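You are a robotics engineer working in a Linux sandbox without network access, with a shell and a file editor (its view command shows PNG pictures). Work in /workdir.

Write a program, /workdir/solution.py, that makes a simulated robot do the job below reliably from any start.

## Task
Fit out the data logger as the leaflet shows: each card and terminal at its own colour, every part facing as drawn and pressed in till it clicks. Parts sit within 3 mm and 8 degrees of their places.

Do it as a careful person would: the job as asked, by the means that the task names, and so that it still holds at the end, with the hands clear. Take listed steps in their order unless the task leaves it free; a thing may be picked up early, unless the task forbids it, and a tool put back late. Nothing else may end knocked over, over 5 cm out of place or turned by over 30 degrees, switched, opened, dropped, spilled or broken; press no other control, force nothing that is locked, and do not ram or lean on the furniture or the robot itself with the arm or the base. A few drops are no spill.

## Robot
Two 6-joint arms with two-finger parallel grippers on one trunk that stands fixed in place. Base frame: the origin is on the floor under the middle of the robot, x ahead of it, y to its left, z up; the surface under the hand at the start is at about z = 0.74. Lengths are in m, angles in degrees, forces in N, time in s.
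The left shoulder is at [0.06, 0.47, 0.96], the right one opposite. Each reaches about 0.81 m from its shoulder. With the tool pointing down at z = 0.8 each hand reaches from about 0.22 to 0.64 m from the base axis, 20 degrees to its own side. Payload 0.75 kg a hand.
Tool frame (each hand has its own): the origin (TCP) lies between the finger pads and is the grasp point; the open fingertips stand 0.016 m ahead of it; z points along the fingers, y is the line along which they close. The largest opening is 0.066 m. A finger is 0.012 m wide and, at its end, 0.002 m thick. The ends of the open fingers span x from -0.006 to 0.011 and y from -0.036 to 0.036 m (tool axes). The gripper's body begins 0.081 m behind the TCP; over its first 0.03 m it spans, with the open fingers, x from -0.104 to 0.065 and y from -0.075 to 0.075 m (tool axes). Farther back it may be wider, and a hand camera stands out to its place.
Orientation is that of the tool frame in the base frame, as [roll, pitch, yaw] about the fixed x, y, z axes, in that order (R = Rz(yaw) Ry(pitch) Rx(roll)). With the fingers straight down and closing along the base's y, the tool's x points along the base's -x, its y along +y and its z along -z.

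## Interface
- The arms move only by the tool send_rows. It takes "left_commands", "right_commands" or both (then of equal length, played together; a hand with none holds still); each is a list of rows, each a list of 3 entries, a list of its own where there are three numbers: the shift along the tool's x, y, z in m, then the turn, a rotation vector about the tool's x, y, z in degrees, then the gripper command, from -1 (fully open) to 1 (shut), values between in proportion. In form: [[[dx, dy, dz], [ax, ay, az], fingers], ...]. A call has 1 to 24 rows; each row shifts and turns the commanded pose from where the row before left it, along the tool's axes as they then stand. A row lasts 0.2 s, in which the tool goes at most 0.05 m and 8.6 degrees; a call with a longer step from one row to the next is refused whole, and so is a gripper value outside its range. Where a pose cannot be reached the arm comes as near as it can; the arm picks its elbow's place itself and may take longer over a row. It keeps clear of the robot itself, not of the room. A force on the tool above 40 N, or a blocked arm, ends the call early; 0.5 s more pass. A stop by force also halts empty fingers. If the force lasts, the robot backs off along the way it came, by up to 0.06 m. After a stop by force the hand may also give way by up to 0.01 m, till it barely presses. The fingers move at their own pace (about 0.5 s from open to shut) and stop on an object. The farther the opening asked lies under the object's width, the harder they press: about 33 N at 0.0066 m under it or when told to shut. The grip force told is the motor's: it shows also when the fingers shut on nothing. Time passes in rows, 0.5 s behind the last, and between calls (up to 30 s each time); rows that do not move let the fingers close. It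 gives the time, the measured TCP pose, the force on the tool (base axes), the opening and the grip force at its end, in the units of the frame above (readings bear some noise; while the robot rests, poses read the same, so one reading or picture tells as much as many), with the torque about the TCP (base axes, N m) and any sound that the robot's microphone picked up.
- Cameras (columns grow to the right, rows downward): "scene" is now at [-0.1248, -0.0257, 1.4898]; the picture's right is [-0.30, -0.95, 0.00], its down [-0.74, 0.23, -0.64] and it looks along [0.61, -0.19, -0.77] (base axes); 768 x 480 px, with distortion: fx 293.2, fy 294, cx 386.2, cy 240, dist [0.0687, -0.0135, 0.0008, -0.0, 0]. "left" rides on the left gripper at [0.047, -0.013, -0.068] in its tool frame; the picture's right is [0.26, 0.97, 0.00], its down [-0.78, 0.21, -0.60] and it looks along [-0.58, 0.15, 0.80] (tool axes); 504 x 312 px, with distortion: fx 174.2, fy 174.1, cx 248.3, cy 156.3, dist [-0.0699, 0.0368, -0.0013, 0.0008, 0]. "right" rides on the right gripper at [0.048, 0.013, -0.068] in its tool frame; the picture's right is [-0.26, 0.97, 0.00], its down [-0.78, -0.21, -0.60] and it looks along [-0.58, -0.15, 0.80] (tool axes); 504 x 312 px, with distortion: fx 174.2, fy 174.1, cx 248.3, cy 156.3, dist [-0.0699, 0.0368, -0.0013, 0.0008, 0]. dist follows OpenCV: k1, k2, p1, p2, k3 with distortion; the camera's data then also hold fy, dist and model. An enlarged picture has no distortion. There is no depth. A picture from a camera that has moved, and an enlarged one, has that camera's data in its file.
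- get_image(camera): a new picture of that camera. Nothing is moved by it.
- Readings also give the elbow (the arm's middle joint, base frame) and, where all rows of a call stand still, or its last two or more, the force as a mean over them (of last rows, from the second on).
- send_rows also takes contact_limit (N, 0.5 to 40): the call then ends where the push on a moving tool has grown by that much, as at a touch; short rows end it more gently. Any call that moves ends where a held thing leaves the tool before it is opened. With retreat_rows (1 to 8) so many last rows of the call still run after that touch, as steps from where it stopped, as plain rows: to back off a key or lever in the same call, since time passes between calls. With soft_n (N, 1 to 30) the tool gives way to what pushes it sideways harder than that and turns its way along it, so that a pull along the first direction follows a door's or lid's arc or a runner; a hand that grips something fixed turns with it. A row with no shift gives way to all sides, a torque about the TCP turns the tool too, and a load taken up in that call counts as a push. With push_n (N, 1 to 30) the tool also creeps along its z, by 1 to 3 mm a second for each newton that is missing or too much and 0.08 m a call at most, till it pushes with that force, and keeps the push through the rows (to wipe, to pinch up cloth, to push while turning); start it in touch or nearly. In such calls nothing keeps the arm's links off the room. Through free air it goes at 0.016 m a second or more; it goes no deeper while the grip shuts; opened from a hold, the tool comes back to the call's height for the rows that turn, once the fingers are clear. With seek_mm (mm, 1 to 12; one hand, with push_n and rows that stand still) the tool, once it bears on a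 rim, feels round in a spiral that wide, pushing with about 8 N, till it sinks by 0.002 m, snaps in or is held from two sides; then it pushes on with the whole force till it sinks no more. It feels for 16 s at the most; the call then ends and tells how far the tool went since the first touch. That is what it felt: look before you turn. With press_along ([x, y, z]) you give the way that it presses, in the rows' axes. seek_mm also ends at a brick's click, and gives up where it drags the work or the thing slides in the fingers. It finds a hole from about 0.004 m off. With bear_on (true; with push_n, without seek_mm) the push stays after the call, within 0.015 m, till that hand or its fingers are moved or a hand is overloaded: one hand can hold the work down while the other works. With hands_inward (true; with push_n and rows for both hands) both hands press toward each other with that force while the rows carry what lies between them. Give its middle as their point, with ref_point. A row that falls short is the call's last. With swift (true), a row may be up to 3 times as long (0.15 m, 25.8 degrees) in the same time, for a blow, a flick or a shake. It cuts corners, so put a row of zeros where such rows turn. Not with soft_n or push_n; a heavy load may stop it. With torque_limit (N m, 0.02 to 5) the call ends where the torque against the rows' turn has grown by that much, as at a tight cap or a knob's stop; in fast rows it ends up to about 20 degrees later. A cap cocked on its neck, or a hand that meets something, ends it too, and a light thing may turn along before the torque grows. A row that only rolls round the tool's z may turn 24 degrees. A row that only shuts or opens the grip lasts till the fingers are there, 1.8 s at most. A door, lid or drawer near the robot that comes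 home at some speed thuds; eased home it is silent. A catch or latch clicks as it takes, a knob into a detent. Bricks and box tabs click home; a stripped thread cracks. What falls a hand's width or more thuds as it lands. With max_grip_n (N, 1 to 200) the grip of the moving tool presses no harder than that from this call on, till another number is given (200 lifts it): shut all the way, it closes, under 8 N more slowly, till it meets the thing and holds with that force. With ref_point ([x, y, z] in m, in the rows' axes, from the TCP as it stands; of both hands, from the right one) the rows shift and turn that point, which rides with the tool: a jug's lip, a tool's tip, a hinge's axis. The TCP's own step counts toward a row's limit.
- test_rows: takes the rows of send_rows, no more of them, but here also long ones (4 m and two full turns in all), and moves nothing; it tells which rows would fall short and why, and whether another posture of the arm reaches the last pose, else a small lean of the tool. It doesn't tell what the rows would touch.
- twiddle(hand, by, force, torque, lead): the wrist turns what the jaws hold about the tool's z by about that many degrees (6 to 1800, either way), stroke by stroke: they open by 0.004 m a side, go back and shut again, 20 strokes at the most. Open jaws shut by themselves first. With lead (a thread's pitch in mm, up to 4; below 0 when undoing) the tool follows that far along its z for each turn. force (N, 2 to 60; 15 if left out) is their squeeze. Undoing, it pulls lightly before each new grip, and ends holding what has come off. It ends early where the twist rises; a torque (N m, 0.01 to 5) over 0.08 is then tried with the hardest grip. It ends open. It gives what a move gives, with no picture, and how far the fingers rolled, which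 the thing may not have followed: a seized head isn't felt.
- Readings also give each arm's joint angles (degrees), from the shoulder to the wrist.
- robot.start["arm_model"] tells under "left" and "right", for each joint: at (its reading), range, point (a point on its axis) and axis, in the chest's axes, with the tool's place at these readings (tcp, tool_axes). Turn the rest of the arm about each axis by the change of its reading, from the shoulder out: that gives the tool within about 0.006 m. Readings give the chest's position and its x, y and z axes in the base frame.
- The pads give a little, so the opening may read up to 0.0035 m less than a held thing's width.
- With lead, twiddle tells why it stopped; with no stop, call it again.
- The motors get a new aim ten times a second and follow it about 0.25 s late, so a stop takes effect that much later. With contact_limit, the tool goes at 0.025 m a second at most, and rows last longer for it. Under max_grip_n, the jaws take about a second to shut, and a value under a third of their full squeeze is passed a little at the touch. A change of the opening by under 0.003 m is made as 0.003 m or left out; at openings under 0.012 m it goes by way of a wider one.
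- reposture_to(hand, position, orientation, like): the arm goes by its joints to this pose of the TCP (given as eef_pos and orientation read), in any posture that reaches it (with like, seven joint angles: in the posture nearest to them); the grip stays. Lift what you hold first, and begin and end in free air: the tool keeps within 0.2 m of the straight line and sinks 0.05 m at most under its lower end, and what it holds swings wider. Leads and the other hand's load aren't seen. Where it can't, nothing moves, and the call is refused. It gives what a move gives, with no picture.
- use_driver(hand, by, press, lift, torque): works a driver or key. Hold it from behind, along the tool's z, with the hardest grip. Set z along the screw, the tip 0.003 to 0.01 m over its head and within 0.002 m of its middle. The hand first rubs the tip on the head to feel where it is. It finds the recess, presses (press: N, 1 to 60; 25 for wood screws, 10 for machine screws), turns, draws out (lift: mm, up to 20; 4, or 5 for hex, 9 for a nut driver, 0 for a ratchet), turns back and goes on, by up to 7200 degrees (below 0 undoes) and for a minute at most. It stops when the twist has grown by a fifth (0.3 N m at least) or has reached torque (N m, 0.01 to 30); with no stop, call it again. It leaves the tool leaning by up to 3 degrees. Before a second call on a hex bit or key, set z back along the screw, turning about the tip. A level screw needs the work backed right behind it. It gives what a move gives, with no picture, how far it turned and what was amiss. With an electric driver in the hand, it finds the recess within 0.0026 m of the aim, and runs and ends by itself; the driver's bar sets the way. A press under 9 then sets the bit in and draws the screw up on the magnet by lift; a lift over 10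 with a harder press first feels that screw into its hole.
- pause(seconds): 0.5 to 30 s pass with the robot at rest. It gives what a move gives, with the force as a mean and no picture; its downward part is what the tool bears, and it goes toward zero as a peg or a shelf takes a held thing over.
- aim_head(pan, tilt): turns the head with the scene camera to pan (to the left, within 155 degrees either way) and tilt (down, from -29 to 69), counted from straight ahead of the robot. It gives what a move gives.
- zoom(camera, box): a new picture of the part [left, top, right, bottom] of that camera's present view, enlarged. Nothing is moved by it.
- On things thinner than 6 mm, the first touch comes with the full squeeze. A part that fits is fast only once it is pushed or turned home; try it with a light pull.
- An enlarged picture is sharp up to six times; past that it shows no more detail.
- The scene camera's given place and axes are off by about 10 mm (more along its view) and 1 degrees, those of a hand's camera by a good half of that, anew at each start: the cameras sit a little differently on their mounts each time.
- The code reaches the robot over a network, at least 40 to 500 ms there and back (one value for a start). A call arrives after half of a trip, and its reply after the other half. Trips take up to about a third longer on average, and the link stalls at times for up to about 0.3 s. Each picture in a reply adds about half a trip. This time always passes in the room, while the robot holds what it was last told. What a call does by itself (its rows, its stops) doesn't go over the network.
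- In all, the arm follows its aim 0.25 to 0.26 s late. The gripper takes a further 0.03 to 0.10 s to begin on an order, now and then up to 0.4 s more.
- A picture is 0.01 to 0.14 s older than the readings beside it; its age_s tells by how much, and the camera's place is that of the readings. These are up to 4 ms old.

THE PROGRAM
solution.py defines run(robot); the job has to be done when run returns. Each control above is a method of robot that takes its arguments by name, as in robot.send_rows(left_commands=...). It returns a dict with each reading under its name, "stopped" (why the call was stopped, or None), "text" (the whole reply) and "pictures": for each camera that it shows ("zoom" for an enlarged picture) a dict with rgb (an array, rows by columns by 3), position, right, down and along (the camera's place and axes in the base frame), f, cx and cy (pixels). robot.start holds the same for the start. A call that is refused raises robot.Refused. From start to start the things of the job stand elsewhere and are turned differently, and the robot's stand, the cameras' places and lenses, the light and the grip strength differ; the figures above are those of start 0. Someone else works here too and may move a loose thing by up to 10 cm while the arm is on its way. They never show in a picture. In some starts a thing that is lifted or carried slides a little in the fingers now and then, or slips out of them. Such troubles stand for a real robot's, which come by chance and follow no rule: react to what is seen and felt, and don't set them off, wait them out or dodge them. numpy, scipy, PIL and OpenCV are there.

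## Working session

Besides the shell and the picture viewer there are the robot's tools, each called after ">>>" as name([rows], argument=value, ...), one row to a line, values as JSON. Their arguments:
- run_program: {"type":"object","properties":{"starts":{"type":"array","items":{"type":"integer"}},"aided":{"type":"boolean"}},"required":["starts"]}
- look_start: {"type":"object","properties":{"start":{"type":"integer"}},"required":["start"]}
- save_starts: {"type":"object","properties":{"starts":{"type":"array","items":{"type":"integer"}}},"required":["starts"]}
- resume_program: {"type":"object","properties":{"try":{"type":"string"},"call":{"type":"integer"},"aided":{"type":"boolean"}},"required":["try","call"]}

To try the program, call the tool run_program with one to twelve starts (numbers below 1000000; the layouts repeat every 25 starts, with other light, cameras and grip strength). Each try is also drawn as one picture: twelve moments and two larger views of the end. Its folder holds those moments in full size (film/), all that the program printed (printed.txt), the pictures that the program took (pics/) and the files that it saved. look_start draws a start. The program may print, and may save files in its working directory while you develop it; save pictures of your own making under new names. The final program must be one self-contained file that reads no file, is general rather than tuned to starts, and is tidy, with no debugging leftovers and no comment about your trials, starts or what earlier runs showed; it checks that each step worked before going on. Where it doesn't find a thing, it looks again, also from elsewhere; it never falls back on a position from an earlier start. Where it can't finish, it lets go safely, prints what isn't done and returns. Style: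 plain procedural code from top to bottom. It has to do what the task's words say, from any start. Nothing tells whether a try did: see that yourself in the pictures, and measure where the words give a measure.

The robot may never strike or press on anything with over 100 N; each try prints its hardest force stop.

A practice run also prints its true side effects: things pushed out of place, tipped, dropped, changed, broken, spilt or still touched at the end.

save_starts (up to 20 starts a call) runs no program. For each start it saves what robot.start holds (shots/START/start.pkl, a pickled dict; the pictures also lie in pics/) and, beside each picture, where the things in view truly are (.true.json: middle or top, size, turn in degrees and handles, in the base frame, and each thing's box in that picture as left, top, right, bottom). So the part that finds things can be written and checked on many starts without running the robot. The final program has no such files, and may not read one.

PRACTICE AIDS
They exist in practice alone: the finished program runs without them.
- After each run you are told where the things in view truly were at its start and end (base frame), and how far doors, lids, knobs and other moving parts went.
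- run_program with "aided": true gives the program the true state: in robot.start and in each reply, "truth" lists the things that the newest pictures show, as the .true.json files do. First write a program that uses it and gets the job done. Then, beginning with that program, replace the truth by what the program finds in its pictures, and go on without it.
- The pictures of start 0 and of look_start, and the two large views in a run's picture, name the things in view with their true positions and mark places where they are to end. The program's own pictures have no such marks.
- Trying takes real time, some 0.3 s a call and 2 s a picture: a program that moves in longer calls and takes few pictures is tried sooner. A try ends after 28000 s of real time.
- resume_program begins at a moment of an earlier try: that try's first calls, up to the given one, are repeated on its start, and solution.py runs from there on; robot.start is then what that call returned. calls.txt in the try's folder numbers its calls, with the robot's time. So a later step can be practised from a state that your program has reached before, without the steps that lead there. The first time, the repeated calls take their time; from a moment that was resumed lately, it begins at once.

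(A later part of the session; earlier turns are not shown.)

```bash
cd /workdir; cat src/e_see.py src/e_seek.py
```

```text
# ---------------------------------------------------------------- looking

LENSES = {}
GREYS = {}


def zoom(robot, camera, T, point, times):
    """An enlarged picture round the point, from the camera that is at T."""
    lens = LENSES[camera]
    Q = apply(inv(T), point)
    xy = Q[:2] / max(Q[2], 1e-3)
    r2 = min(xy @ xy, 2.0)
    middle = xy * (1 + lens['dist'][0] * r2 + lens['dist'][1] * r2 ** 2) * lens['f'] + [lens['cx'], lens['cy']]
    size = np.array(lens['rgb'].shape[1::-1])
    half = size / times / 2
    middle = np.clip(middle, half, size - half)
    return robot.zoom(camera=camera, box=np.r_[middle - half, middle + half].round().astype(int).tolist())['pictures']['zoom']


def hand_view(robot, hand, point, times):
    """A view of the point from the hand's camera, placed where that camera is believed to be."""
    arm = ARMS[hand]
    picture = zoom(robot, hand, tool_now(hand) @ arm['mount'], point, times)
    EXTRA.append((hand, CALLS[0], arm['read'], camera_pose(picture), arm['mount']))  #D
    return make_view(hand, picture, tool_now(hand) @ arm['mount'], moved(finger_shapes(arm['width']), tool_now(hand)))


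def fit_mount(view, width):
    """Where the view was truly taken from, by the dark outline of the open fingers; after the score of that fit."""
    outline, eye, results = finger_outline(width), view['T'][:3, 3], []
    P, _, normal = edge_points(outline, np.eye(4), view, 8)
    shifts = np.mgrid[-20:21:2, -20:21:2, -20:21:2].reshape(3, -1).T
    uv, grey = project(view, P + shifts[:, None]), view['tone'].mean(2)
    for brighter in (0.5, 0.8, 1.2):
        dark = cv2.GaussianBlur(np.minimum(grey, np.percentile(grey, 15) + brighter), (0, 0), 2.5)
        best = shifts[(sample(dark, uv - 5 * normal) - sample(dark, uv + 5 * normal)).mean(1).argmax()]
        x, score, _ = fit(outline, np.eye(4), [view], doubt([8] * 3 + [0.4] * 3), eye, np.r_[best, 0, 0, 0], (16, 8, 4))
        results.append((score, inv(nudged(np.eye(4), x, eye)) @ view['T']))
    print('  mount', view['camera'], (max(results, key=first_of)[1] - view['T'])[:3, 3].round(1), np.round([r[0] for r in results], 2))  #D
    return max(results, key=first_of)


def find_mount(robot, hand):
    """Finds where the hand's camera really sits. If the fingers do not stand out, it tries another background."""
    arm, results = ARMS[hand], []
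    for roll in (0, -60, 60):
        jump(robot, hand, joints_for(hand, shift(310, 480 * SIDE[hand], 1030) @ leaning(0, 0, roll)))
        view = hand_view(robot, hand, apply(tool_now(hand), (2, 0, 5)), 1.7)
        results.append(fit_mount(dict(view, T=arm['mount'], cover=[]), arm['width']))
        if results[-1][0] > 0.85:
            break
    arm['mount'] = max(results, key=first_of)[1]


def scene_view(robot, point, times):
    picture = zoom(robot, 'scene', WORLD['scene'] @ WORLD['head'], point, times)
    return make_view('scene', picture, WORLD['scene'] @ camera_pose(picture))


def note_grey(view):
    """Notes the tint in which the view's camera shows the grey jig."""
    P = apply(WORLD['chassis'], np.mgrid[-120:105:8, -290:290:8, 1:2].reshape(3, -1).T)
    uv = project(view, P[~hidden(P, view['T'][:3, 3], moved(standing_shapes(), WORLD['chassis']) + view['cover'])])
    if inside(view, uv).sum() > 50:
        GREYS[view['camera']] = np.median(sample(tint_of(view['rgb']), uv[None, inside(view, uv)])[0], 0)


def find_chassis(robot):
    """Finds the chassis with the scene camera, and that camera's error from the chassis' standing level."""
    shapes = FIXTURE + [s for y in RACK for s in moved(PARTS[0]['shapes'], shift(y=y))]
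    for pan, tilt in ((-3, 48), (-20, 45), (15, 45)):
        robot.aim_head(pan=pan, tilt=tilt)
        WORLD['head'] = camera_pose(robot.get_image(camera='scene')['pictures']['scene'])
        T = shift(540, 0, TABLE + JIG) @ shift(y=700 * np.tan(np.radians(pan)))
        view = scene_view(robot, T[:3, 3], 2.0)
        T = locate(shapes, T, [view], doubt([45, 70, 8, 1, 1, 6]), T[:3, 3], 25000)['T']
        views = [scene_view(robot, apply(T, (0, y, 20)), 4.5) for y in (-110, 140)]
        found = locate(shapes, T, views, doubt([5, 5, 5, 1, 1, 1]), T[:3, 3])
        print('  chassis', found['T'][:3, 3].round(1), turn_of(found['T']).round(1), round(found['score'], 2))  #D
        if found['score'] > 0.4:
            T, eye = found['T'], WORLD['head'][:3, 3]
            tilted = Rotation.align_vectors([[0, 0, 1]], [T[:3, 2]])[0].as_rotvec(degrees=True)
            level = nudged(np.eye(4), np.r_[0, 0, 0, 0.7 * tilted], eye)
            middle = apply(level, T[:3, 3])
            WORLD['chassis'] = shift(middle[0], middle[1], TABLE + JIG) @ spin(2, turn_of(T)[2])
            WORLD['scene'] = WORLD['chassis'] @ inv(T)
            note_grey(dict(view, T=WORLD['scene'] @ view['T']))
            return True
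    return False


def track_chassis(robot):
    """Looks whether the jig, which stands loose, has been pushed aside, and takes along what is on it."""
    before = WORLD['chassis']
    middle = before[:3, 3]
    view = dict(scene_view(robot, middle + [0, 20, 20], 4), cover=loose_shapes())
    found = dict(T=before, score=0.0)
    for way, turn, count in ((4, 1, 3000), (35, 5, 25000), (4, 1, 3000)):
        if found['score'] < 0.45:
            found = locate(standing_shapes(), found['T'], [view], doubt([way, way, 0.1, 0.03, 0.03, turn]), middle, count)
    x = np.r_[(found['T'] - before)[:2, 3], 0, 0, 0, turn_of(found['T'] @ inv(before))[2]]
    if found['score'] > 0.35 and norm(x * [1, 1, 0, 0, 0, 3]) > 1.5:
        print('  jig moved', x.round(1), round(found['score'], 2))  #D
        WORLD['chassis'] = nudged(before, x, middle)
        for part in PARTS:
            if part['T'] is not None and (np.abs(apply(inv(before), middle_of(part))[:2] + [8, 0]) < [120, 300]).all():
                part['T'] = nudged(part['T'], x, middle)
        for arm in ARMS.values():
            arm['doubt'][6:, 6:] += np.outer(x[:3], x[:3]) / max(norm(x[:3]) / 5, 1) ** 2


def take_bearings(robot, hand, point, but=None):
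    """Corrects what is known of the arm's errors by where its camera sees the fixture round the point."""
    arm, view = ARMS[hand], hand_view(robot, hand, point, 1.6)
    cover = loose_shapes(but)
    if arm['held']:
        cover += moved(arm['held']['shapes'], tool_now(hand) @ arm['hold'])
    shapes, covered = standing_shapes(but), dict(view, cover=view['cover'] + cover)
    if len(edge_points(shapes, WORLD['chassis'], covered)[0]) < 250:
        return False
    known = arm['doubt']
    for pushed in (0, 8):
        arm['doubt'] = known + np.diag([0, 0, 0, 0, 0, 0, 1, 1, 0.1]) * pushed ** 2
        J, spread = tool_doubt(hand)
        found = locate(shapes, WORLD['chassis'], [covered], spread, tool_now(hand)[:3, 3],
                       20000 if np.trace(spread) > 120 else 3000)
        print('  bearings', hand, found['x'].round(1), round(found['score'], 2), 'prior', np.sqrt(np.diag(spread)).round(1))  #D
        if found['score'] > 0.35:
            break
    else:
        arm['doubt'] = known
        return False
    if (np.abs(apply(inv(WORLD['chassis']), point)[:2]) < [68, 100]).all():  # the chassis has play in its jig
        shapes = [s for s in shapes if (np.abs(s['corners'][:, :2]) < [69, 101]).all()]
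        x, _, H = fit(shapes, WORLD['chassis'], [covered], spread, tool_now(hand)[:3, 3], found['x'])
        if np.abs(x - found['x']).max() > 0.4: print('  chassis alone', (x - found['x']).round(1))  #D
        found.update(T=nudged(WORLD['chassis'], x, tool_now(hand)[:3, 3]), H=H)
    if hand not in GREYS:
        note_grey(dict(view, T=WORLD['chassis'] @ inv(found['T']) @ view['T']))
    true = WORLD['chassis'] @ inv(found['T']) @ tool_now(hand)
    gain = arm['doubt'] @ J.T @ inv(J @ arm['doubt'] @ J.T)
    for _ in range(3):
        now = tool_now(hand)
        arm['error'] = arm['error'] + gain @ np.r_[true[:3, 3] - now[:3, 3], turn_of(true @ inv(now))]
    arm['doubt'] = arm['doubt'] - gain @ (J @ arm['doubt'] @ J.T - inv(found['H']) * 4 - doubt([0.3] * 3 + [0.15] * 3)) @ gain.T
    return True


def part_view(robot, camera, part, T):
    """A close view of the part at T, with the other things that may be in the way."""
    if camera == 'scene':
        view = scene_view(robot, middle_of(part, T), 6)
    else:
        eye = tool_now(camera) @ ARMS[camera]['mount']
        rays = unit(apply(inv(eye) @ T, part['corners']))
        middle = unit(rays.min(0) + rays.max(0))
        times = np.clip(0.75 * middle[2] ** 2 / (norm(rays - middle, axis=1).max() + 0.05), 1.2, 4)
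        view = hand_view(robot, camera, apply(eye, 100 * middle), times)
    others = moved(standing_shapes(part) + PRINT, WORLD['chassis']) + loose_shapes(part)
    _, uv, normal = edge_points(others, np.eye(4), view, 1.5)
    return dict(view, cover=view['cover'] + others[1:], known=cKDTree(np.c_[uv, 2 * doubled(normal)]))


def see_held(robot, hand):
    """Finds how the part sits in the fingers, between which it may have slid and swung. Tells whether it was seen.

    A pose farther from the last one has to fit clearly better."""
    arm = ARMS[hand]
    part, view = arm['held'], part_view(robot, hand, arm['held'], tool_now(hand) @ arm['hold'])
    tool = tool_now(hand)
    found = dict(score=0.0)
    for play in (0.2, 1, 3):
        spread = doubt(np.minimum(play, [9, 1, 9, 1, 9, 1]) * [1.5, 0.6, 1.5, 1.5, 3, 1.5], tool)
        trial = locate(part['shapes'], tool @ arm['hold'], [view], spread, apply(tool, TIP), int(2500 * play))
        for _ in range(3):
            if norm(trial['x']) > 1.5:
                again = locate(part['shapes'], trial['T'], [view], doubt([1, 0.3, 1, 0.5, 2, 0.5], tool), apply(tool, TIP), 800)
                trial = again if again['score'] > trial['score'] - 0.01 else dict(trial, x=np.zeros(6))
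        print('  held', np.r_[apply(inv(tool) @ trial['T'] @ inv(arm['hold']), TIP) - TIP, turn_of(inv(tool) @ trial['T'] @ inv(arm['hold']))].round(1), round(trial['score'], 2))  #D
        found = trial if trial['score'] > found['score'] + 0.03 else found
        if found['score'] > 0.6 and play >= 1:
            break
    if found['score'] > 0.4:
        arm['hold'] = inv(tool) @ found['T']
    return found['score'] > 0.4


# ---------------------------------------------------------------- finding loose parts

def likeness(view, part):
    """For each pixel of the view, how well it has the part's colour."""
    tint = np.array(TINTS[part['name']])
    off = norm(tint_of(view['rgb']) - GREYS[view['camera']] - tint, axis=2) / (0.08 + 0.14 * norm(tint))
    return np.exp(-0.5 * off ** 2).astype(np.float32)


def inner_pixels(part, T, view, outline):
    """Pixels on the part's coloured body that lie well off its edges. The retainer's sides mirror the table."""
    corners = part['shapes'][0]['corners']
    points = RANDOM.uniform(corners.min(0) + 0.5, corners.max(0) - 0.5, (80, 3))
    if part is RETAINER:
        upright = np.abs(T[2, :3]).argmax()
        points[:, upright] = corners[(corners @ T[2, :3]).argmax(), upright]
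    uv = project(view, apply(T, points))
    return uv[np.argsort(-norm(uv[:, None] - outline, axis=2).min(1))[:16]]


def explained(view, part):
    """Where a wide view shows the edges of known things, or something large that stands beside the jig."""
    chassis = WORLD['chassis']
    odd = (norm(tint_of(view['rgb']) - GREYS[view['camera']] - TINTS['table'], axis=2) > 0.2).astype(np.uint8)
    jig = project(view, apply(chassis, FIXTURE[0]['corners'])).clip(-9999, 9999)
    cv2.fillConvexPoly(odd, cv2.convexHull(jig.astype(np.int32)), 0)
    mask = cv2.dilate(cv2.morphologyEx(cv2.medianBlur(odd, 9), cv2.MORPH_OPEN, np.ones((45, 45))), np.ones((5, 5)))
    shapes = moved(standing_shapes(part) + PRINT, chassis) + loose_shapes(part)
    columns, rows = edge_points(shapes, np.eye(4), dict(view, cover=[]), 2)[1].round().astype(int).T
    mask[rows, columns] = 1
    return cv2.dilate(mask, np.ones((5, 5)))


def value_at(view, image, points):
    """What the image, which matches the view, holds at each of the points; 0 outside it."""
    uv = project(view, points)
    seen = inside(view, uv, 10)
    columns, rows = (uv * seen[:, None]).astype(int).T
    return image[rows, columns] * seen


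def tinted(view, part, points):
    """Which of the points the view shows near something of the part's colour."""
    return value_at(view, cv2.dilate(cv2.blur(likeness(view, part), (5, 5)), np.ones((21, 21))), points) > 0.4


def scan(part, view, lies):
    """Poses in which a wide view might show the part lying about in one of these ways, each with its merit."""
    flow = flow_of(tone_of(cv2.medianBlur(view['rgb'], 5)), 0.8 * view['grain'])
    like = likeness(view, part) * (1 - norm(flow, axis=2))
    if norm(TINTS[part['name']]) < 0.2:
        flow *= 1 - explained(view, part)[..., None]
    flow = cv2.GaussianBlur(flow, (0, 0), 1.0)
    x, y = np.mgrid[-305:215:2, -400:400:2].reshape(2, -1)
    places = apply(WORLD['chassis'], np.c_[x, y, np.where((np.abs(x) < 68) & (np.abs(y) < 100), BOARD, -JIG / 2)])
    busy = value_at(view, cv2.blur(norm(flow, axis=2), (31, 31)), places + [0, 0, 8])
    places = places[tinted(view, part, places + [0, 0, 8]) & (busy > 0.08)]
    cells = places // [100 if view['camera'] == 'scene' else 40]
    gap = max(3, np.ptp(part['corners'], axis=0).max() / 18)
    found = []
    for cell in np.unique(cells, axis=0):
        here = places[(cells == cell).all(1)]
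        moves = (project(view, here) - project(view, here.mean(0)))[:, None]
        for T in shift(*here.mean(0)) @ lies:
            _, uv, normal = edge_points(part['rough'], T, dict(view, cover=[]), gap)
            if len(uv) > 10:
                merit = (sample(flow, moves + uv) * doubled(normal)).sum(2).mean(1)
                merit *= sample(like, moves + inner_pixels(part, T, view, uv)).mean(1)
                found.append((merit.max(), shift(*here[merit.argmax()] - here.mean(0)) @ T))
    return found


def middle_of(part, T=None):
    return apply(part['T'] if T is None else T, part['middle'])


def turned(part, T, turn):
    """The pose T turned about the part's middle, along the part's own axes."""
    return T @ shift(*part['middle']) @ turn @ shift(*-part['middle'])


def apart(A, B):
    """The angle between two poses."""
    return norm(turn_of(A @ inv(B)), axis=-1)


def rested(part, T, eye):
    """The pose T moved along the line of sight to where the part rests on what is under it."""
    ground = cv2.erode(np.minimum(height_maps(part, grow=(1,))[0], TABLE + JIG + BOARD), np.ones((3, 3)))
    points = apply(T, np.r_[part['corners'], (part['corners'] + part['middle']) / 2])
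    steps = np.arange(25, -25, -0.5)[:, None] * unit(middle_of(part, T) - eye)
    gaps = np.sort(above(ground, points + steps[:, None]), axis=1)[:, :3].mean(1)
    return shift(*steps[np.argmax(gaps > 0)]) @ T if gaps.max() > 0 else T


def weigh_twins(part, T, view):
    """Adds what the view says of the part's look-alike poses at T to its votes, and gives the likeliest of them."""
    if len(part['twins']) == 1:
        return T
    poses = T @ part['twins']
    part['votes'] += [(P, evidence(part['holes'], P, view)) for P in poses]
    tally = np.array([sum(value for voted, value in part['votes'] if apart(voted, P) < 35) for P in poses])
    first, second = np.argsort(-tally, kind='stable')[:2]
    part.update(margin=tally[first] - tally[second], rival=poses[second])
    print('    twins', tally.round(1))  #D
    return poses[first]


def confirm(part, T, view):
    """How sure it is, by its edges and its colour, that a close view shows the part near T; and its pose there."""
    turn, middle = min(7, 250 / np.ptp(part['corners'], axis=0).max()), middle_of(part, T)
    level = locate(part['rough'], T, [view], doubt([3, 3, 3, 0.7, 0.7, turn]), middle, 1500)['T']
    tilted = locate(part['rough'], level, [view], doubt([2, 2, 2, 8, 8, turn]), middle, 2500)['T']
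    score, T = max((agreement(part['rough'], level, view), level),
                   (agreement(part['rough'], tilted, view) - 0.04, tilted), key=first_of)
    if score <= 0:
        return 0.0, T
    if len(part['twins']) > 1 and score > 0.3:
        twin = max(T @ part['twins'], key=lambda P: evidence(part['holes'], P, view))
        twin = locate(part['shapes'], twin, [view], doubt([1, 1, 1, 3, 3, 3]), middle, 500)['T']
        score, T = max((score, T), (agreement(part['shapes'], twin, view), twin), key=first_of)
    outline = edge_points(part['rough'], T, dict(view, cover=[]), 3)[1]
    like = sample(likeness(view, part), inner_pixels(part, T, view, outline)[None]).mean()
    return score * min(0.3 + 2 * like, 1), T


def seat_of(part, T):
    """The home or card place in which the part at T stands, fully or part way, if any."""
    places = WORLD['chassis'] @ np.array(part['homes'] + list(CARD_PLACES) * (part['name'] in SLOTS))
    offsets = (T - places)[:, :3, 3]
    near = (norm(offsets[:, :2], axis=1) < 7) & (offsets[:, 2] > -6) & (offsets[:, 2] < part['depth'] + 5)
    near &= apart(places, T) < 14
    return places[near.argmax()] if near.any() else None


def candidates(part, views, lies):
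    """The few different poses that the wide views suggest most."""
    found = sorted((pair for view in views for pair in scan(part, view, lies)), key=first_of, reverse=True)
    chosen = []
    for merit, T in found[:400]:
        close = [U for U in chosen if norm(middle_of(part, T) - middle_of(part, U)) < 20]
        if len(chosen) < 14 and merit > 0.4 * found[0][0] and len(close) < 6 \
                and all(apart(T @ part['twins'], U).min() > 25 for U in close):
            chosen.append(T)
    return chosen


def best_of(robot, camera, part, guesses):
    """Looks closely at each guess. Gives the best score, with its pose and its view."""
    views, results = [], [(0.0, None, None)]
    for T in guesses:
        middle = middle_of(part, T)
        view = next((view for point, view in views if norm(point - middle) < (60 if camera == 'scene' else 20)), None)
        if view is None:
            if max(results, key=first_of)[0] > 0.62:
                continue
            view = part_view(robot, camera, part, T)
            views.append((middle, view))
        results.append((*confirm(part, T, view), view))
    if len(results) > 1: print('  scores', part['name'], np.round([r[0] for r in results[1:]], 2))  #D
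    return max(results, key=first_of)


def wide_views(robot):
    return [scene_view(robot, apply(WORLD['chassis'], (-65, y, 0)), 900 / LENSES['scene']['f']) for y in (-190, 170)]


def find(robot, part, views=None):
    """Finds the part: where it was last known, else in a card's place, else lying flat, else lying anyhow.

    It looks with the camera of the wide views, if such are given. Tells whether it found the part."""
    camera, size = views[0]['camera'] if views else 'scene', np.ptp(part['corners'], axis=0).max()
    best = best_of(robot, camera, part, [] if part['T'] is None else [part['T']])
    for stage, enough in enumerate((0.52, 0.52, 0.56 * (norm(TINTS[part['name']]) > 0.2))):
        if best[0] >= enough or best[0] > 0.45 and seat_of(part, best[1]) is not None:
            break
        views = views or wide_views(robot)
        if stage == 0:
            places = WORLD['chassis'] @ CARD_PLACES[:8 * (part['name'] in SLOTS)]
            guesses = [T for view in views for T in places[tinted(view, part, apply(places, (-20, 0, 68)))]]
        elif stage == 1:
            period = 180 if len(part['twins']) > 1 or len(part['homes']) > 1 else 360
            turns = spin(2, np.arange(0, period, min(12, 400 / size)))
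            guesses = candidates(part, views, np.concatenate([turns @ rest for rest in part['rests']]))
        else:
            lies = [spin(2, RANDOM.uniform(0, 360)) @ resting(part['shapes'], part['middle'], up)
                    for up in RANDOM.normal(size=(1000, 3))]
            guesses = candidates(part, views, np.array(lies))
        score, T, view = best_of(robot, camera, part, guesses)
        for turn in (spin(2, 180), spin(1, 90)):
            if score > 0.3 and stage > 0:
                score, T = max((score, T), confirm(part, turned(part, T, turn), view), key=first_of)
        if score > best[0] + 0.03:
            best, part['votes'] = (score, T, view), []
    score, T, view = best
    if score < 0.4:
        part.update(T=None, lodged=False, votes=[])
        return False
    T = weigh_twins(part, T, view)
    part['lodged'] = seat_of(part, T) is not None
    part['T'] = T if part['lodged'] else rested(part, T, view['T'][:3, 3])
    print('  found', part['name'], round(score, 2), middle_of(part).round(1), turn_of(part['T']).round(), part['lodged'], round(part['margin'], 1))  #D
    return True


def see_loose(robot, hand, part):
    """Where the hand's camera shows the part, by that arm's reckoning; None if it isn't about where it was."""
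    middle = middle_of(part)
    take_bearings(robot, hand, middle, part)
    view = part_view(robot, hand, part, part['T'])
    turn = min(4, 200 / np.ptp(part['corners'], axis=0).max())
    spread = doubt([2, 2, 2, 3, 3, turn]) + np.pad(tool_doubt(hand)[1][:3, :3], (0, 3))
    results = [locate(part['shapes'], part['T'], [view], spread, middle, 6000)]
    if len(part['twins']) > 1 and not part['lodged'] and (part['margin'] < 6 or results[0]['merit'] < 0.65):
        rolls = turned(part, part['T'], np.array([np.eye(4), spin(0, 90), spin(1, 90), spin(2, 90)]))
        results += [locate(part['rough'], T, [view], spread, middle, 6000) for T in rolls]
    found = results[np.argmax([r['merit'] - 0.04 * (k > 1) for k, r in enumerate(results)])]
    print('  seen', found['x'].round(1), np.round([r['merit'] for r in results], 2), round(agreement(part['rough'], found['T'], view), 2))  #D
    if found['merit'] < 0.42 or agreement(part['rough'], found['T'], view) < 0.25:
        return None
    T = weigh_twins(part, found['T'], view)
    if len(part['twins']) > 1:
        T = locate(part['shapes'], T, [view], doubt([2, 2, 2, 2, 2, 2]), middle_of(part, T), 1500)['T']
    part['T'] = shift(*middle - middle_of(part, T)) @ T
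    return T
```

```bash
cd /workdir; cat src/a_shapes.py src/b_things.py
```

```text
"""Fits out the data logger: four cards, the retainer, the radio and three terminals.

Every thing is known by its shape and is found by laying that shape's edges on the cameras' pictures. A planner
chooses the hand and the grip, and sets a part down on the way where no single grip serves. Lengths are in mm,
angles in degrees, poses are 4 x 4 matrices in the base frame.
"""
from itertools import product

import cv2
import numpy as np
from numpy.linalg import inv, norm
from scipy.spatial import cKDTree
from scipy.spatial.transform import Rotation

RANDOM = np.random.default_rng(0)


# ---------------------------------------------------------------- poses

def pose(R=np.eye(3), p=(0, 0, 0)):
    T = np.tile(np.eye(4), np.shape(R)[:-2] + (1, 1))
    T[..., :3, :3] = R
    T[..., :3, 3] = p
    return T


def shift(x=0.0, y=0.0, z=0.0):
    return pose(p=(x, y, z))


def spin(axis, angle):
    """A turn, or many, about one coordinate axis."""
    a = np.radians(angle)
    i, j = (axis + 1) % 3, (axis + 2) % 3
    T = np.tile(np.eye(4), np.shape(a) + (1, 1))
    T[..., i, i] = T[..., j, j] = np.cos(a)
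    T[..., j, i], T[..., i, j] = np.sin(a), -np.sin(a)
    return T


def turn_of(T):
    return Rotation.from_matrix(T[..., :3, :3]).as_rotvec(degrees=True)


def nudged(T, x, pivot):
    """T shifted by x[:3] and turned by x[3:] about the pivot, for one x or many."""
    R = Rotation.from_rotvec(x[..., 3:], degrees=True).as_matrix()
    return pose(R, pivot + x[..., :3] - R @ pivot) @ T


def apply(T, P):
    P = np.asarray(P, float)
    moved_points = P @ np.swapaxes(T[..., :3, :3], -1, -2)
    return moved_points + (T[..., None, :3, 3] if T.ndim > 2 and P.ndim > 1 else T[..., :3, 3])


def unit(v):
    return v / np.maximum(norm(v, axis=-1, keepdims=True), 1e-12)


def first_of(row):
    return row[0]


def doubt(sizes, axes=np.eye(4)):
    """The covariance of a shift and a turn that are uncertain by these sizes along the given axes."""
    R = np.kron(np.eye(2), axes[:3, :3])
    return R @ np.diag(np.square(sizes)) @ R.T


# ---------------------------------------------------------------- shapes

def ring(x0, x1, y0, y1, z, r=0.0):
    """A rectangle at height z, anticlockwise, with corners of radius r."""
    if r == 0:
        return np.array([[x1, y1, z], [x0, y1, z], [x0, y0, z], [x1, y0, z]], float)
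    corners = [(x1 - r, y1 - r), (x0 + r, y1 - r), (x0 + r, y0 + r), (x1 - r, y0 + r)]
    return np.array([[x + r * np.cos(a), y + r * np.sin(a), z] for k, (x, y) in enumerate(corners)
                     for a in np.radians(90 * k + np.arange(0, 91, 30))])


def circle(x, y, z, r):
    a = np.radians(np.arange(0, 360, 22.5))
    return np.c_[x + r * np.cos(a), y + r * np.sin(a), np.full(len(a), z)]


def loft(*rings):
    """A convex solid through rings of equally many corners, given from the bottom up."""
    V = np.array(rings, float)
    W = np.roll(V, -1, 1)
    side = unit(np.cross(W[1:] - V[:-1], V[1:] - W[:-1]))
    caps = unit(np.cross(V, W).sum(1)[[0, -1]]) * [[-1], [1]]
    n = V.shape[1]
    around = np.concatenate([np.tile(caps[0], (1, n, 1)), side, np.tile(caps[1], (1, n, 1))])
    edges = np.concatenate([np.stack([V, W, around[:-1], around[1:]], 2).reshape(-1, 4, 3),
                            np.stack([V[:-1], V[1:], np.roll(side, 1, 1), side], 2).reshape(-1, 4, 3)])
    normals = np.r_[side.reshape(-1, 3), caps]
    corners = V.reshape(-1, 3)
    return dict(edges=edges, sharp=(edges[:, 2] * edges[:, 3]).sum(1) < 0.8, corners=corners,
                planes=np.c_[normals, -(normals @ corners.T).max(1)])


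def box(x0, x1, y0, y1, z0, z1, r=0.0):
    return loft(ring(x0, x1, y0, y1, z0, r), ring(x0, x1, y0, y1, z1, r))


def rod(x, y, r, z0, z1):
    return loft(circle(x, y, z0, r), circle(x, y, z1, r))


def pebble(x0, x1, y0, y1, z0, z1, r):
    """A box with all its edges rounded."""
    steps = [(r - r * np.sin(a), r - r * np.cos(a)) for a in np.radians([10, 37, 63, 90])]
    levels = [(z0 + dz, e) for e, dz in steps] + [(z1 - dz, e) for e, dz in steps[::-1]]
    return loft(*[ring(x0 + e, x1 - e, y0 + e, y1 - e, z, r - e) for z, e in levels])


def line(points, normal=(0, 0, 1)):
    """A line through the points that is seen from the side of the normal and hides nothing."""
    V = np.array(points, float)
    n = np.tile(normal, (len(V) - 1, 1))
    return dict(edges=np.stack([V[:-1], V[1:], n, n], 1), sharp=np.ones(len(n), bool), corners=V, planes=None)


def mark(outline):
    """An outline drawn on a top face. Its short normal keeps it out of grazing views."""
    return line(np.r_[outline, outline[:1]], (0, 0, 0.1))


def moved(shapes, T):
    out = []
    for s in shapes:
        edges = s['edges'] @ T[:3, :3].T
        edges[:, :2] += T[:3, 3]
        planes = None if s['planes'] is None else s['planes'] @ inv(T)
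        out.append(dict(s, edges=edges, corners=apply(T, s['corners']), planes=planes))
    return out


def wall(x0, x1, y0, y1, z0, z1, cut_x, cut_y):
    """A box whose top is bevelled at x1 and at y0."""
    return loft(ring(x0, x1, y0, y1, z0), ring(x0, x1, y0, y1, z1 - cut_x - cut_y),
                ring(x0, x1 - cut_x, y0 + cut_y, y1, z1))


def pocket(x, y, hx, hy, thick, z0, z1, lead, cheek=None):
    """Walls with a lead-in round an opening of half sizes hx, hy; with cheek, the long sides are only stubs."""
    spans = [(-hx, hx)] if cheek is None else [(-hx, cheek - hx), (hx - cheek, hx)]
    walls = [wall(-hx - thick, -hx, -hy - thick, hy + thick, z0, z1, lead, 0)]
    walls += [wall(a, b, hy, hy + thick, z0, z1, 0, lead) for a, b in spans]
    return moved(walls + moved(walls, spin(2, 180)), shift(x, y))


# ---------------------------------------------------------------- the things of the job
# The chassis' frame has its origin on the jig under the middle of the chassis, x to the rear and y to the left.

TABLE = 740.0
JIG = 8.0
BOARD = 21.6
TIP = np.array([2.6, 0, 16])  # the middle of the fingertips in the tool's frame
PADS = np.array([2.6, 0, 9])  # where the fingers bear on what they hold
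SLOTS = {'power card': 62, 'processor card': 34, 'input card': 6, 'memory card': -22}
RACK = (142, 182, 222, 262)
SOCKETS = {'two way terminal': (2, 62), 'three way terminal': (3, 18), 'four way terminal': (4, -34)}
# The logarithms of red and of blue against green, beside those of the grey jig.
TINTS = {'table': (-0.27, 0.23), 'power card': (0.95, 0), 'processor card': (0.23, 0.65), 'input card': (-0.68, -0.38),
         'memory card': (0.2, -1.1), 'card retainer': (0.02, -0.04), 'radio module': (-0.52, 0.5),
         'two way terminal': (0.6, -0.75), 'three way terminal': (-0.57, -0.54), 'four way terminal': (0, -0.02)}


def fixture_shapes():
    """The jig with its rack, and the empty chassis on it."""
    shapes = [box(-128, 111.5, -300, 300, -JIG, 0, 10), box(-68, 68, -100, 100, 0, 20, 5),
              box(-65, 65, -96.5, 96.5, 20, BOARD, 4), box(-47, -37, -81, -71, BOARD, 23)]
    rim = [box(-72.5, -69.5, -104.4, 104.4, 0, 4.2), box(-69.5, 69.5, -104.4, -101.4, 0, 4.2)]
    shapes += rim + moved(rim, spin(2, 180))
    shapes += [mark(circle(x, y, BOARD, 2.4)) for x in (-59, 59) for y in (-91, 91)]
    for y in SLOTS.values():
        shapes += [box(-29, -21, y - 8, y + 8, BOARD, 22.6)] + pocket(30, y, 15.5, 1.3, 3, BOARD, 28.6, 1.2)
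        shapes += pocket(20, y, 35.25, 1.3, 4, BOARD, 51.7, 2, 4.75)
    for y in RACK:
        shapes += pocket(0, y, 35.25, 1.3, 4, 0, 22, 2, 4.75)
    for y in (86, -46):
        shapes += [rod(44, y, 5, BOARD, 82.1), loft(circle(44, y, 82.1, 2.5), circle(44, y, 88.3, 2.5),
                                                    circle(44, y, 89.3, 1.5))]
    for ways, y in SOCKETS.values():
        shapes += pocket(-50, y, 6.4, 3.75 * ways + 0.4, 2, BOARD, 29.3, 1)
    return shapes + pocket(28, -76, 15.4, 10.4, 2, BOARD, 26.8, 1)


def grips_across(axis, width, points, cost=0.0):
    """Tool poses in a part's frame that close along one of its axes with the fingertips at one of the points."""
    across = (spin(2, 90), np.eye(4), spin(0, 90))[axis]
    return [(shift(*p) @ across @ spin(1, angle) @ spin(2, flip) @ shift(*-TIP), width, cost)
            for p in points for angle in range(0, 360, 6) for flip in (0, 180)]


def resting(shapes, middle, up):
    """The pose in which a part lies on the plane z = 0 with that side up and its middle over the origin."""
    T = pose(Rotation.align_vectors([[0, 0, 1]], [unit(np.array(up, float))])[0].as_matrix()) @ shift(*-middle)
    return shift(z=-min(apply(T, s['corners'])[:, 2].min() for s in shapes)) @ T


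def make_part(name, shapes, middle, homes, depth, grips, ups, presses, catch=(0, 0, -1000)):
    """The first of the shapes has the part's colour. homes: where it may end. depth: how far it goes in. ups: the
    sides that can lie up. presses: where a finger presses it home. catch: where a push must aim not to wedge it.
    rough: the shapes by which it is looked for. twins: the turns that leave those the same, and that only its holes
    tell apart."""
    middle = np.array(middle, float)
    return dict(name=name, shapes=shapes, middle=middle, homes=homes, depth=depth, presses=presses, catch=catch,
                grips=np.array([g[0] for g in grips]), widths=np.array([g[1] for g in grips]),
                costs=np.array([g[2] for g in grips]), rests=[resting(shapes, middle, up) for up in ups],
                corners=np.concatenate([s['corners'] for s in shapes] + [[middle]]), rough=shapes, twins=[np.eye(4)],
                T=None, lodged=False, done=False, votes=[], margin=np.inf)


def make_card(name):
    shapes = [pebble(-28, 4, -7, 7, 56, 74, 2), box(-35, 35, -0.8, 0.8, 5.4, 60), box(-5, 25, -0.8, 0.8, 0, 5.4),
              mark(ring(-25.5, 1.5, -4, 4, 74.1))]
    grips = [grip for grip in grips_across(1, 14, [(-1, 0, 62)]) if grip[0][0, 2] > 0.1]
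    grips += grips_across(1, 14, [(-8, 0, 62)], 0.4) + grips_across(1, 14, [(-18, 0, 62)], 1.5)
    grips += grips_across(0, 32, [(-12, 0, 66)], 3.0)
    grips = [(G, width, cost + (G[2, 0] < 0)) for G, width, cost in grips]  # the camera sees it better from above
    return make_part(name, shapes, (-4, 0, 48), [shift(20, SLOTS[name], BOARD)], 24.7, grips,
                     [(0, 1, 0.1), (0, -1, 0.1)], [(-3, 0, 74)], (10, 0, 5))


def make_retainer():
    holes = [mark(circle(0, y, 10, 2.7)) for y in (-66, 66)]
    shapes = [box(-7, 7, -73, 73, 0, 10, 3)] + holes + moved(holes, shift(z=10) @ spin(1, 180))
    turns = [np.eye(4)] + [shift(z=5) @ spin(axis, 180) @ shift(z=-5) for axis in range(3)]
    grips = sum((grips_across(0, 14, [(0, y, 5)], (y / 45) ** 2) for y in (-66, -54, -40, -20, 0, 20, 40, 54, 66)), [])
    return make_part('card retainer', shapes, (0, 0, 5), [shift(44, 20, 82.1) @ T for T in turns], 7.2, grips,
                     [(0, 0, 1), (1, 0, 0)], [(0, 0, 10), (0, -50, 10), (0, 50, 10)])


def make_radio():
    antenna = loft(circle(11, 0, 24.2, 2.9), circle(11, 0, 25.7, 3.9), circle(11, 0, 47, 3.9), circle(11, 0, 48.5, 2.9))
    shapes = [pebble(-18, 18, -12, 12, 7.3, 19.4, 2), box(-15, 15, -10, 10, 0, 7.3), box(-14, 4, -9, 9, 19.4, 20.4),
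              rod(11, 0, 2.9, 19.4, 24.2), antenna]
    grips = grips_across(0, 36, [(0, 0, 12.5)]) + grips_across(1, 24, [(0, 0, 12.5)])
    grips += grips_across(2, 20.4, [(-6, 0, 10.2)], 1.0)
    grips += [(shift(11, 0, z) @ spin(2, a) @ G, width, cost) for z in (35, 43) for a in range(0, 180, 10)
              for G, width, cost in grips_across(0, 8, [(0, 0, 0)], 5.0) if G[2, 2] < -0.3]
    return make_part('radio module', shapes, (0, 0, 12), [shift(28, -76, BOARD)], 5.2, grips,
                     [(0, 0, 1), (0, 1, 0), (0, -1, 0), (1, 0, 0), (-1, 0, 0)], [(-4, 0, 20.4)])


def make_terminal(name):
    ways, y = SOCKETS[name]
    w = 3.75 * ways
    shapes = [loft(ring(-5.3, 5.3, 0.7 - w, w - 0.7, 0), ring(-6, 6, -w, w, 0.7), ring(-6, 6, -w, w, 20)),
              box(-4, 6, -w, w, 20, 23)]
    for s in shapes:
        real = (s['edges'][:, :2, 2] != 20).any(1) | (s['edges'][:, :2, 0] < 0).all(1)
        s.update(edges=s['edges'][real], sharp=s['sharp'][real])
    holes = []
    for place in 7.5 * np.arange(ways) - w + 3.75:
        holes += [mark(circle(1, place, 23, 2.65))] + moved([mark(ring(10.8, 14.1, place - 1.5, place + 1.5, 6))], spin(1, -90))
    grips = grips_across(1, 2 * w, [(0, 0, 14)]) + grips_across(0, 12, [(0, 0, 14)], 0.5)
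    grips += grips_across(2, 23, [(0.5, 0, 11.5)], 0.5)
    part = make_part(name, shapes + holes, (0, 0, 11.5), [shift(-50, y, BOARD)], 7.7, grips,
                     [(0, 0, 1), (1, 0, 0), (0, 1, 0)], [(1, 0, 23)])
    turns = [spin(0, a) @ spin(2, b) for a in range(0, 360, 90 if ways == 3 else 180) for b in (0, 180)]
    return dict(part, rough=[box(-6, 6, -w, w, 0, 23)], holes=holes, twins=shift(z=11.5) @ turns @ shift(z=-11.5))


FIXTURE = fixture_shapes()
PRINT = [mark(ring(-124.2 - d, 108.2 + d, -296.5 - d, 296.5 + d, 0, 6)) for d in (-0.8, 0.8)]  # the jig's border
PRINT += [mark(circle(-117, y, 0, 3)) for y in range(-66, 67, 2)]  # and its lettering
RETAINER = make_retainer()
PARTS = [make_card(name) for name in reversed(SLOTS)] + [RETAINER, make_radio()]
PARTS += [make_terminal(name) for name in SOCKETS]
CARD_PLACES = np.array([shift(y=y) for y in RACK] + [shift(20, y, BOARD + 6) for y in SLOTS.values()])  # unclicked
WORLD = {'chassis': None, 'scene': np.eye(4), 'clicks': 0}


def standing_shapes(but=None):
    """In the chassis' frame: the fixture and those parts that stand in it."""
    shapes = list(FIXTURE)
    for part in PARTS:
        if part is not but and part['lodged']:
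            shapes += moved(part['shapes'], inv(WORLD['chassis']) @ part['T'])
    return shapes


def loose_shapes(but=None):
    return [s for part in PARTS if part is not but and part['T'] is not None and not part['lodged']
            for s in moved(part['shapes'], part['T'])]
```

```bash
cd /workdir/src; cat c_vision.py; cat ../dev/br.sh; cat ../dev/st.py
```

```text
# ---------------------------------------------------------------- laying shapes on pictures

def camera_pose(picture):
    axes = np.c_[picture['right'], picture['down'], picture['along']]
    return pose(Rotation.from_matrix(axes).as_matrix(), np.array(picture['position']) * 1000)


def tone_of(rgb):
    return cv2.GaussianBlur(np.log(rgb.astype(np.float32) + 25), (0, 0), 0.8)


def tint_of(rgb):
    tone = np.log(cv2.GaussianBlur(rgb, (0, 0), 1).astype(np.float32) + 8)
    return tone[..., [0, 2]] - tone[..., 1:2]


def flow_of(tone, grain):
    """The edges at each pixel as a vector at twice their angle, of length near 1 where they are clear."""
    dx, dy = cv2.Sobel(tone, cv2.CV_32F, 1, 0) / 4, cv2.Sobel(tone, cv2.CV_32F, 0, 1) / 4
    xx, xy, yy = (dx * dx).sum(2), (dx * dy).sum(2), (dy * dy).sum(2)
    return (np.dstack([xx - yy, 2 * xy]) / (xx + yy + grain ** 2)[..., None]).astype(np.float32)


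def make_view(camera, picture, T, cover=()):
    """An enlarged picture, taken from T with the shapes of cover in the way, made ready for finding edges."""
    rgb = np.ascontiguousarray(picture['rgb'])
    tone = tone_of(rgb)
    grain = 2.0 * np.median(norm(tone[2:] - tone[:-2], axis=2)) + 0.01
    return dict(camera=camera, rgb=rgb, tone=tone, grain=grain, flow=flow_of(tone, 2 * grain), T=T, cover=list(cover),
                f=float(picture['f']), c=np.array([picture['cx'], picture['cy']], float))


def project(view, P):
    Q = apply(inv(view['T']), P)
    return Q[..., :2] / np.maximum(Q[..., 2:], 1e-3) * view['f'] + view['c']


def inside(view, uv, margin=4):
    height, width = view['rgb'].shape[:2]
    return (uv > margin).all(-1) & (uv < [width - 1 - margin, height - 1 - margin]).all(-1)


def sample(image, uv):
    flat = uv.astype(np.float32).reshape(-1, uv.shape[-2], 2)
    out = cv2.remap(image, flat, None, cv2.INTER_LINEAR, borderMode=cv2.BORDER_REPLICATE)
    return out.reshape(uv.shape[:-1] + image.shape[2:])


def hidden(P, eye, shapes):
    """Which of the points P lie behind or in one of the solids, seen from the eye."""
    out = np.zeros(len(P), bool)
    ray = P - eye
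    length = norm(ray, axis=1)
    for s in shapes:
        if s['planes'] is None:
            continue
        low, high = s['corners'].min(0), s['corners'].max(0)
        middle = (low + high) / 2 - eye
        along = np.clip(ray @ middle / length ** 2, 0, 1)
        near = np.flatnonzero(~out & (norm(along[:, None] * ray - middle, axis=1) < norm(high - low) / 2))
        if len(near):
            a = s['planes'][:, :3] @ eye + s['planes'][:, 3] + 0.01
            b = ray[near] @ s['planes'][:, :3].T
            t = -a / np.where(np.abs(b) < 1e-9, 1e-9, b)
            out[near] = np.where(b <= -1e-9, t, 0).max(1).clip(0) < np.where(b > -1e-9, t, 1).min(1).clip(None, 1)
    return out


def edge_points(shapes, T, view, gap=5.0):
    """Points about gap pixels apart on the edges that the view shows of the shapes at T; their pixels and normals."""
    edges = np.concatenate([s['edges'] for s in shapes])
    sharp = np.concatenate([s['sharp'] for s in shapes])
    eye = apply(inv(T), view['T'][:3, 3])
    facing = (unit(eye - edges[:, 0])[:, None] * edges[:, 2:]).sum(2)
    index = np.flatnonzero(np.where(sharp, facing.max(1) > 0.03, facing[:, 0] * facing[:, 1] < 0))
    a, b = edges[index, 0], edges[index, 1]
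    steps = norm(np.cross(b - a, unit(a + b - 2 * eye)), axis=1) * view['f'] / norm((a + b) / 2 - eye, axis=1) / gap
    marks = np.arange(0.5, steps.sum())
    k = np.searchsorted(np.cumsum(steps), marks)
    part = (np.cumsum(steps)[k] - marks) / steps[k]
    P, way = a[k] + (b - a)[k] * part[:, None], unit(b - a)[k]
    uv = project(view, apply(T, P))
    keep = np.flatnonzero(inside(view, uv))
    lifted = P[keep] + 0.3 * unit(eye - P[keep])
    keep = keep[~hidden(lifted, eye, shapes) & ~hidden(apply(T, lifted), view['T'][:3, 3], view['cover'])]
    tangent = unit(project(view, apply(T, P[keep] + 0.1 * way[keep])) - uv[keep])
    view['last'] = index[k][keep], part[keep]  #D
    return P[keep], uv[keep], tangent[:, ::-1] * [1, -1]


def find_edges(view, uv, normal, reach):
    """For each point the offsets along its normal of the steps in colour near it, and how clear they are."""
    offsets = np.arange(-reach - 2, reach + 2.1, 1.0)
    across = uv[:, None] + offsets[:, None] * normal[:, None]
    along = normal[:, None, ::-1] * [1, -1]
    profile = sum(sample(view['tone'], across + k * along) for k in (-2, -1, 0, 1, 2)) / 5
    slope = norm(profile[:, 2:] - profile[:, :-2], axis=2)
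    a, b, c = slope[:, :-2], slope[:, 1:-1], slope[:, 2:]
    peak = (b >= a) & (b > c)
    place = offsets[2:-2] + np.where(peak, 0.5 * (c - a) / np.maximum(2 * b - a - c, 1e-6), 0)
    clear = peak * b ** 3 / (b ** 3 + view['grain'] ** 3)
    return place, clear * (0.5 + 0.5 * b / (b + 4 * view['grain']))


def fit(shapes, T, views, spread, pivot, x, reaches=(6, 3)):
    """Refines the nudge x of T till the shapes' edges lie on those of the views.

    Gives the nudge, the share of the edges that were found, and the information matrix."""
    prior = inv(spread)
    score, H = 0.0, prior
    for reach in reaches:
        sets = [(view, *edge_points(shapes, nudged(T, x, pivot), view)) for view in views]
        sets = [(view, P, uv, normal, *find_edges(view, uv, normal, reach)) for view, P, uv, normal in sets
                if len(P) > 8]
        if not sets:
            return x, 0.0, prior
        for blur in np.geomspace(reach / 2, max(0.8, reach / 6), 6):
            H, g, hits = prior.copy(), -prior @ x, []
            for view, P, first, normal, place, clear in sets:
                X = apply(nudged(T, x, pivot), P)
                uv = project(view, X)
                gaps = place - ((uv - first) * normal).sum(1)[:, None]
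                pulls = clear * np.exp(-0.5 * (gaps / blur) ** 2)
                total = pulls.sum(1)
                gap, weight = (pulls * gaps).sum(1) / (total + 1e-9), total / (total + 0.15) / (3 * blur ** 2)
                depth = (X - view['T'][:3, 3]) @ view['T'][:3, 2]
                d = np.c_[normal * view['f'], -((uv - view['c']) * normal).sum(1)] @ view['T'][:3, :3].T
                J = np.c_[d, np.radians(np.cross(X - pivot - x[:3], d))] / depth[:, None]
                H += J.T @ (J * weight[:, None])
                g += J.T @ (gap * weight)
                hits.append(pulls.max(1))
            x = x + np.linalg.solve(H, g)
            score = np.concatenate(hits).mean()
    return x, score, H


def edge_hits(view, uv, normal):
    """How well the view shows an edge at each of these pixels."""
    place, clear = find_edges(view, uv, normal, 2)
    return (clear * np.exp(-0.5 * place ** 2)).max(1)


def evidence(shapes, T, view):
    """How many more of the shapes' edge points the view shows than it lacks, roughly."""
    _, uv, normal = edge_points(shapes, T, view, 2.0)
    return (edge_hits(view, uv, normal) - 0.3).sum() if len(uv) > 7 else 0.0


def agreement(shapes, T, view):
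    """How well a close view shows the shapes at T, by those edges that it would not show without them.

    The edges of their main direction count for no more than the rest."""
    _, uv, normal = edge_points(shapes, T, view, 2.0)
    shown = len(uv) / (len(edge_points(shapes, T, dict(view, cover=[]), 2.0)[0]) + 1)
    fresh = view['known'].query(np.c_[uv, 2 * doubled(normal)])[0] > 2.2
    if fresh.sum() < 25:
        return 0.0
    hits, ways = edge_hits(view, uv[fresh], normal[fresh]), doubled(normal[fresh])
    alike = ways @ ways.T > 0.7
    main = alike[alike.sum(1).argmax()]
    return np.sqrt(hits[main].sum() * hits[~main].sum() / (main.sum() + 2) / ((~main).sum() + 2)) * min(0.4 + shown, 1)


def doubled(normal):
    """Directions in the form of a view's flow, in which opposite ones are the same."""
    return np.c_[normal[:, 0] ** 2 - normal[:, 1] ** 2, 2 * normal[:, 0] * normal[:, 1]].astype(np.float32)


def locate(shapes, T, views, spread, pivot, count=4000):
    """Searches the poses near T, within the covariance spread about the pivot, for the one that the views show."""
    sets = []
    for view in views:
        P, uv, normal = edge_points(shapes, T, view, 3.0)
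        chosen = RANDOM.permutation(len(P))[:160]
        if len(P) > 8:
            sets.append((view, P[chosen], doubled(normal[chosen])))
    if not sets:
        return dict(T=T, x=np.zeros(6), score=0.0, merit=0.0, H=inv(spread))
    root = np.linalg.cholesky(spread)
    view, P, _ = sets[0]
    trial = project(view, apply(nudged(T, RANDOM.normal(size=(50, 6)) @ root.T, pivot), P))
    scatter = np.median(norm(trial - np.median(trial, 0), axis=2))
    best = np.zeros((1, 6))
    for size, keep in ((1.3, 60), (0.4, 30), (0.15, count)):
        Z = best[RANDOM.integers(len(best), size=count)] + size * RANDOM.normal(size=(count, 6))
        poses, blur = nudged(T, Z @ root.T, pivot), float(np.clip(size * scatter / 6, 1.2, 8))
        merit = sum((sample(cv2.GaussianBlur(view['flow'], (0, 0), blur), project(view, apply(poses, P))) * way)
                    .sum(2).mean(1) for view, P, way in sets)
        best = Z[np.argsort(-merit * np.exp(-0.004 * (Z ** 2).sum(1)))[:keep]]
    pixels = project(sets[0][0], apply(nudged(T, best[:400] @ root.T, pivot), sets[0][1]))
    fresh, results = np.ones(len(pixels), bool), [fit(shapes, T, views, spread, pivot, np.zeros(6))]
    while fresh.any() and len(results) < 4:
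        k = fresh.argmax()
        fresh &= norm(pixels - pixels[k], axis=2).mean(1) > 3
        results.append(fit(shapes, T, views, spread, pivot, root @ best[k]))
    merit, x, score, H = max(((r[1] - 0.002 * r[0] @ inv(spread) @ r[0], *r) for r in results), key=first_of)
    return dict(T=nudged(T, x, pivot), x=x, score=score, merit=merit, H=H)


#!/bin/bash
cut -c1-150 /workdir/runs/$1/printed.txt | grep -vE '^ *(\[[0-9]+\])? +(sink|feel|slide)|travel|bearings|  held|glid|misfit|chassis alone|scores|twins|^ *\.?$|tips'
import sys,re,glob
# per move: part, hand, grip, looks, lifts, click
for f in sorted(sum((glob.glob(f'/workdir/runs/{int(r):03d}_start*/printed.txt') for r in sys.argv[1:]),[])):
    print(f.split('/')[-2]);cur=None;last=0
    def flush(call):
        if cur: print('  ',cur['part'][:9].ljust(9),cur['to'][:22].ljust(22),cur['grip'].ljust(44),'looks',cur['looks'],'ups',cur['ups'],'calls',call-last,' '.join(cur['ev']))
    for l in open(f):
        l=re.sub(r' +',' ',l).replace('[ ','[').replace(' ]',']').strip()
        m=re.match(r'-- call (\d+)',l) or re.match(r'cpu \d+ pictures \d+ calls (\d+)',l)
        if m: flush(int(m[1]));last=int(m[1]);cur=dict(part=part if 'part' in dir() else '',to='',grip='',looks=0,ups=0,ev=[]) if l[0]=='-' else None;continue
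        if l.startswith('=='): part=l[3:];continue
        if cur is None: continue
        if 'plan ' in l: cur['to']=re.sub(r'.*?\(','(',l,1).replace('(0, 0) ','').replace('.','')
        elif ' tips ' in l:
            m=re.match(r'(\w)\w+ tips (\[.*?\]) closing (\[.*?\]) along (\[.*?\]) (\[.*?\]) x up (.*)',l);cur['grip']=f"{m[1]} {m[2].replace('.','')} {m[5]} up{m[6]}"
        elif 'misfit' in l: cur['looks']+=1
        elif l.startswith('slid ') and not ' of -' in l and cur['looks']: cur['ups']+=1
        elif 'heard' in l: cur['ev'].append(l[6:].upper())
        elif 'touched' in l: cur['ev'].append('tip')
        elif 'stop' in l: cur['ev'].append('STOP')
        elif 'refused' in l: cur['ev'].append('ref')
        elif 'jig moved' in l: cur['ev'].append('jig')
        elif l.startswith('width'): cur['ev'].append('WIDTH')
```

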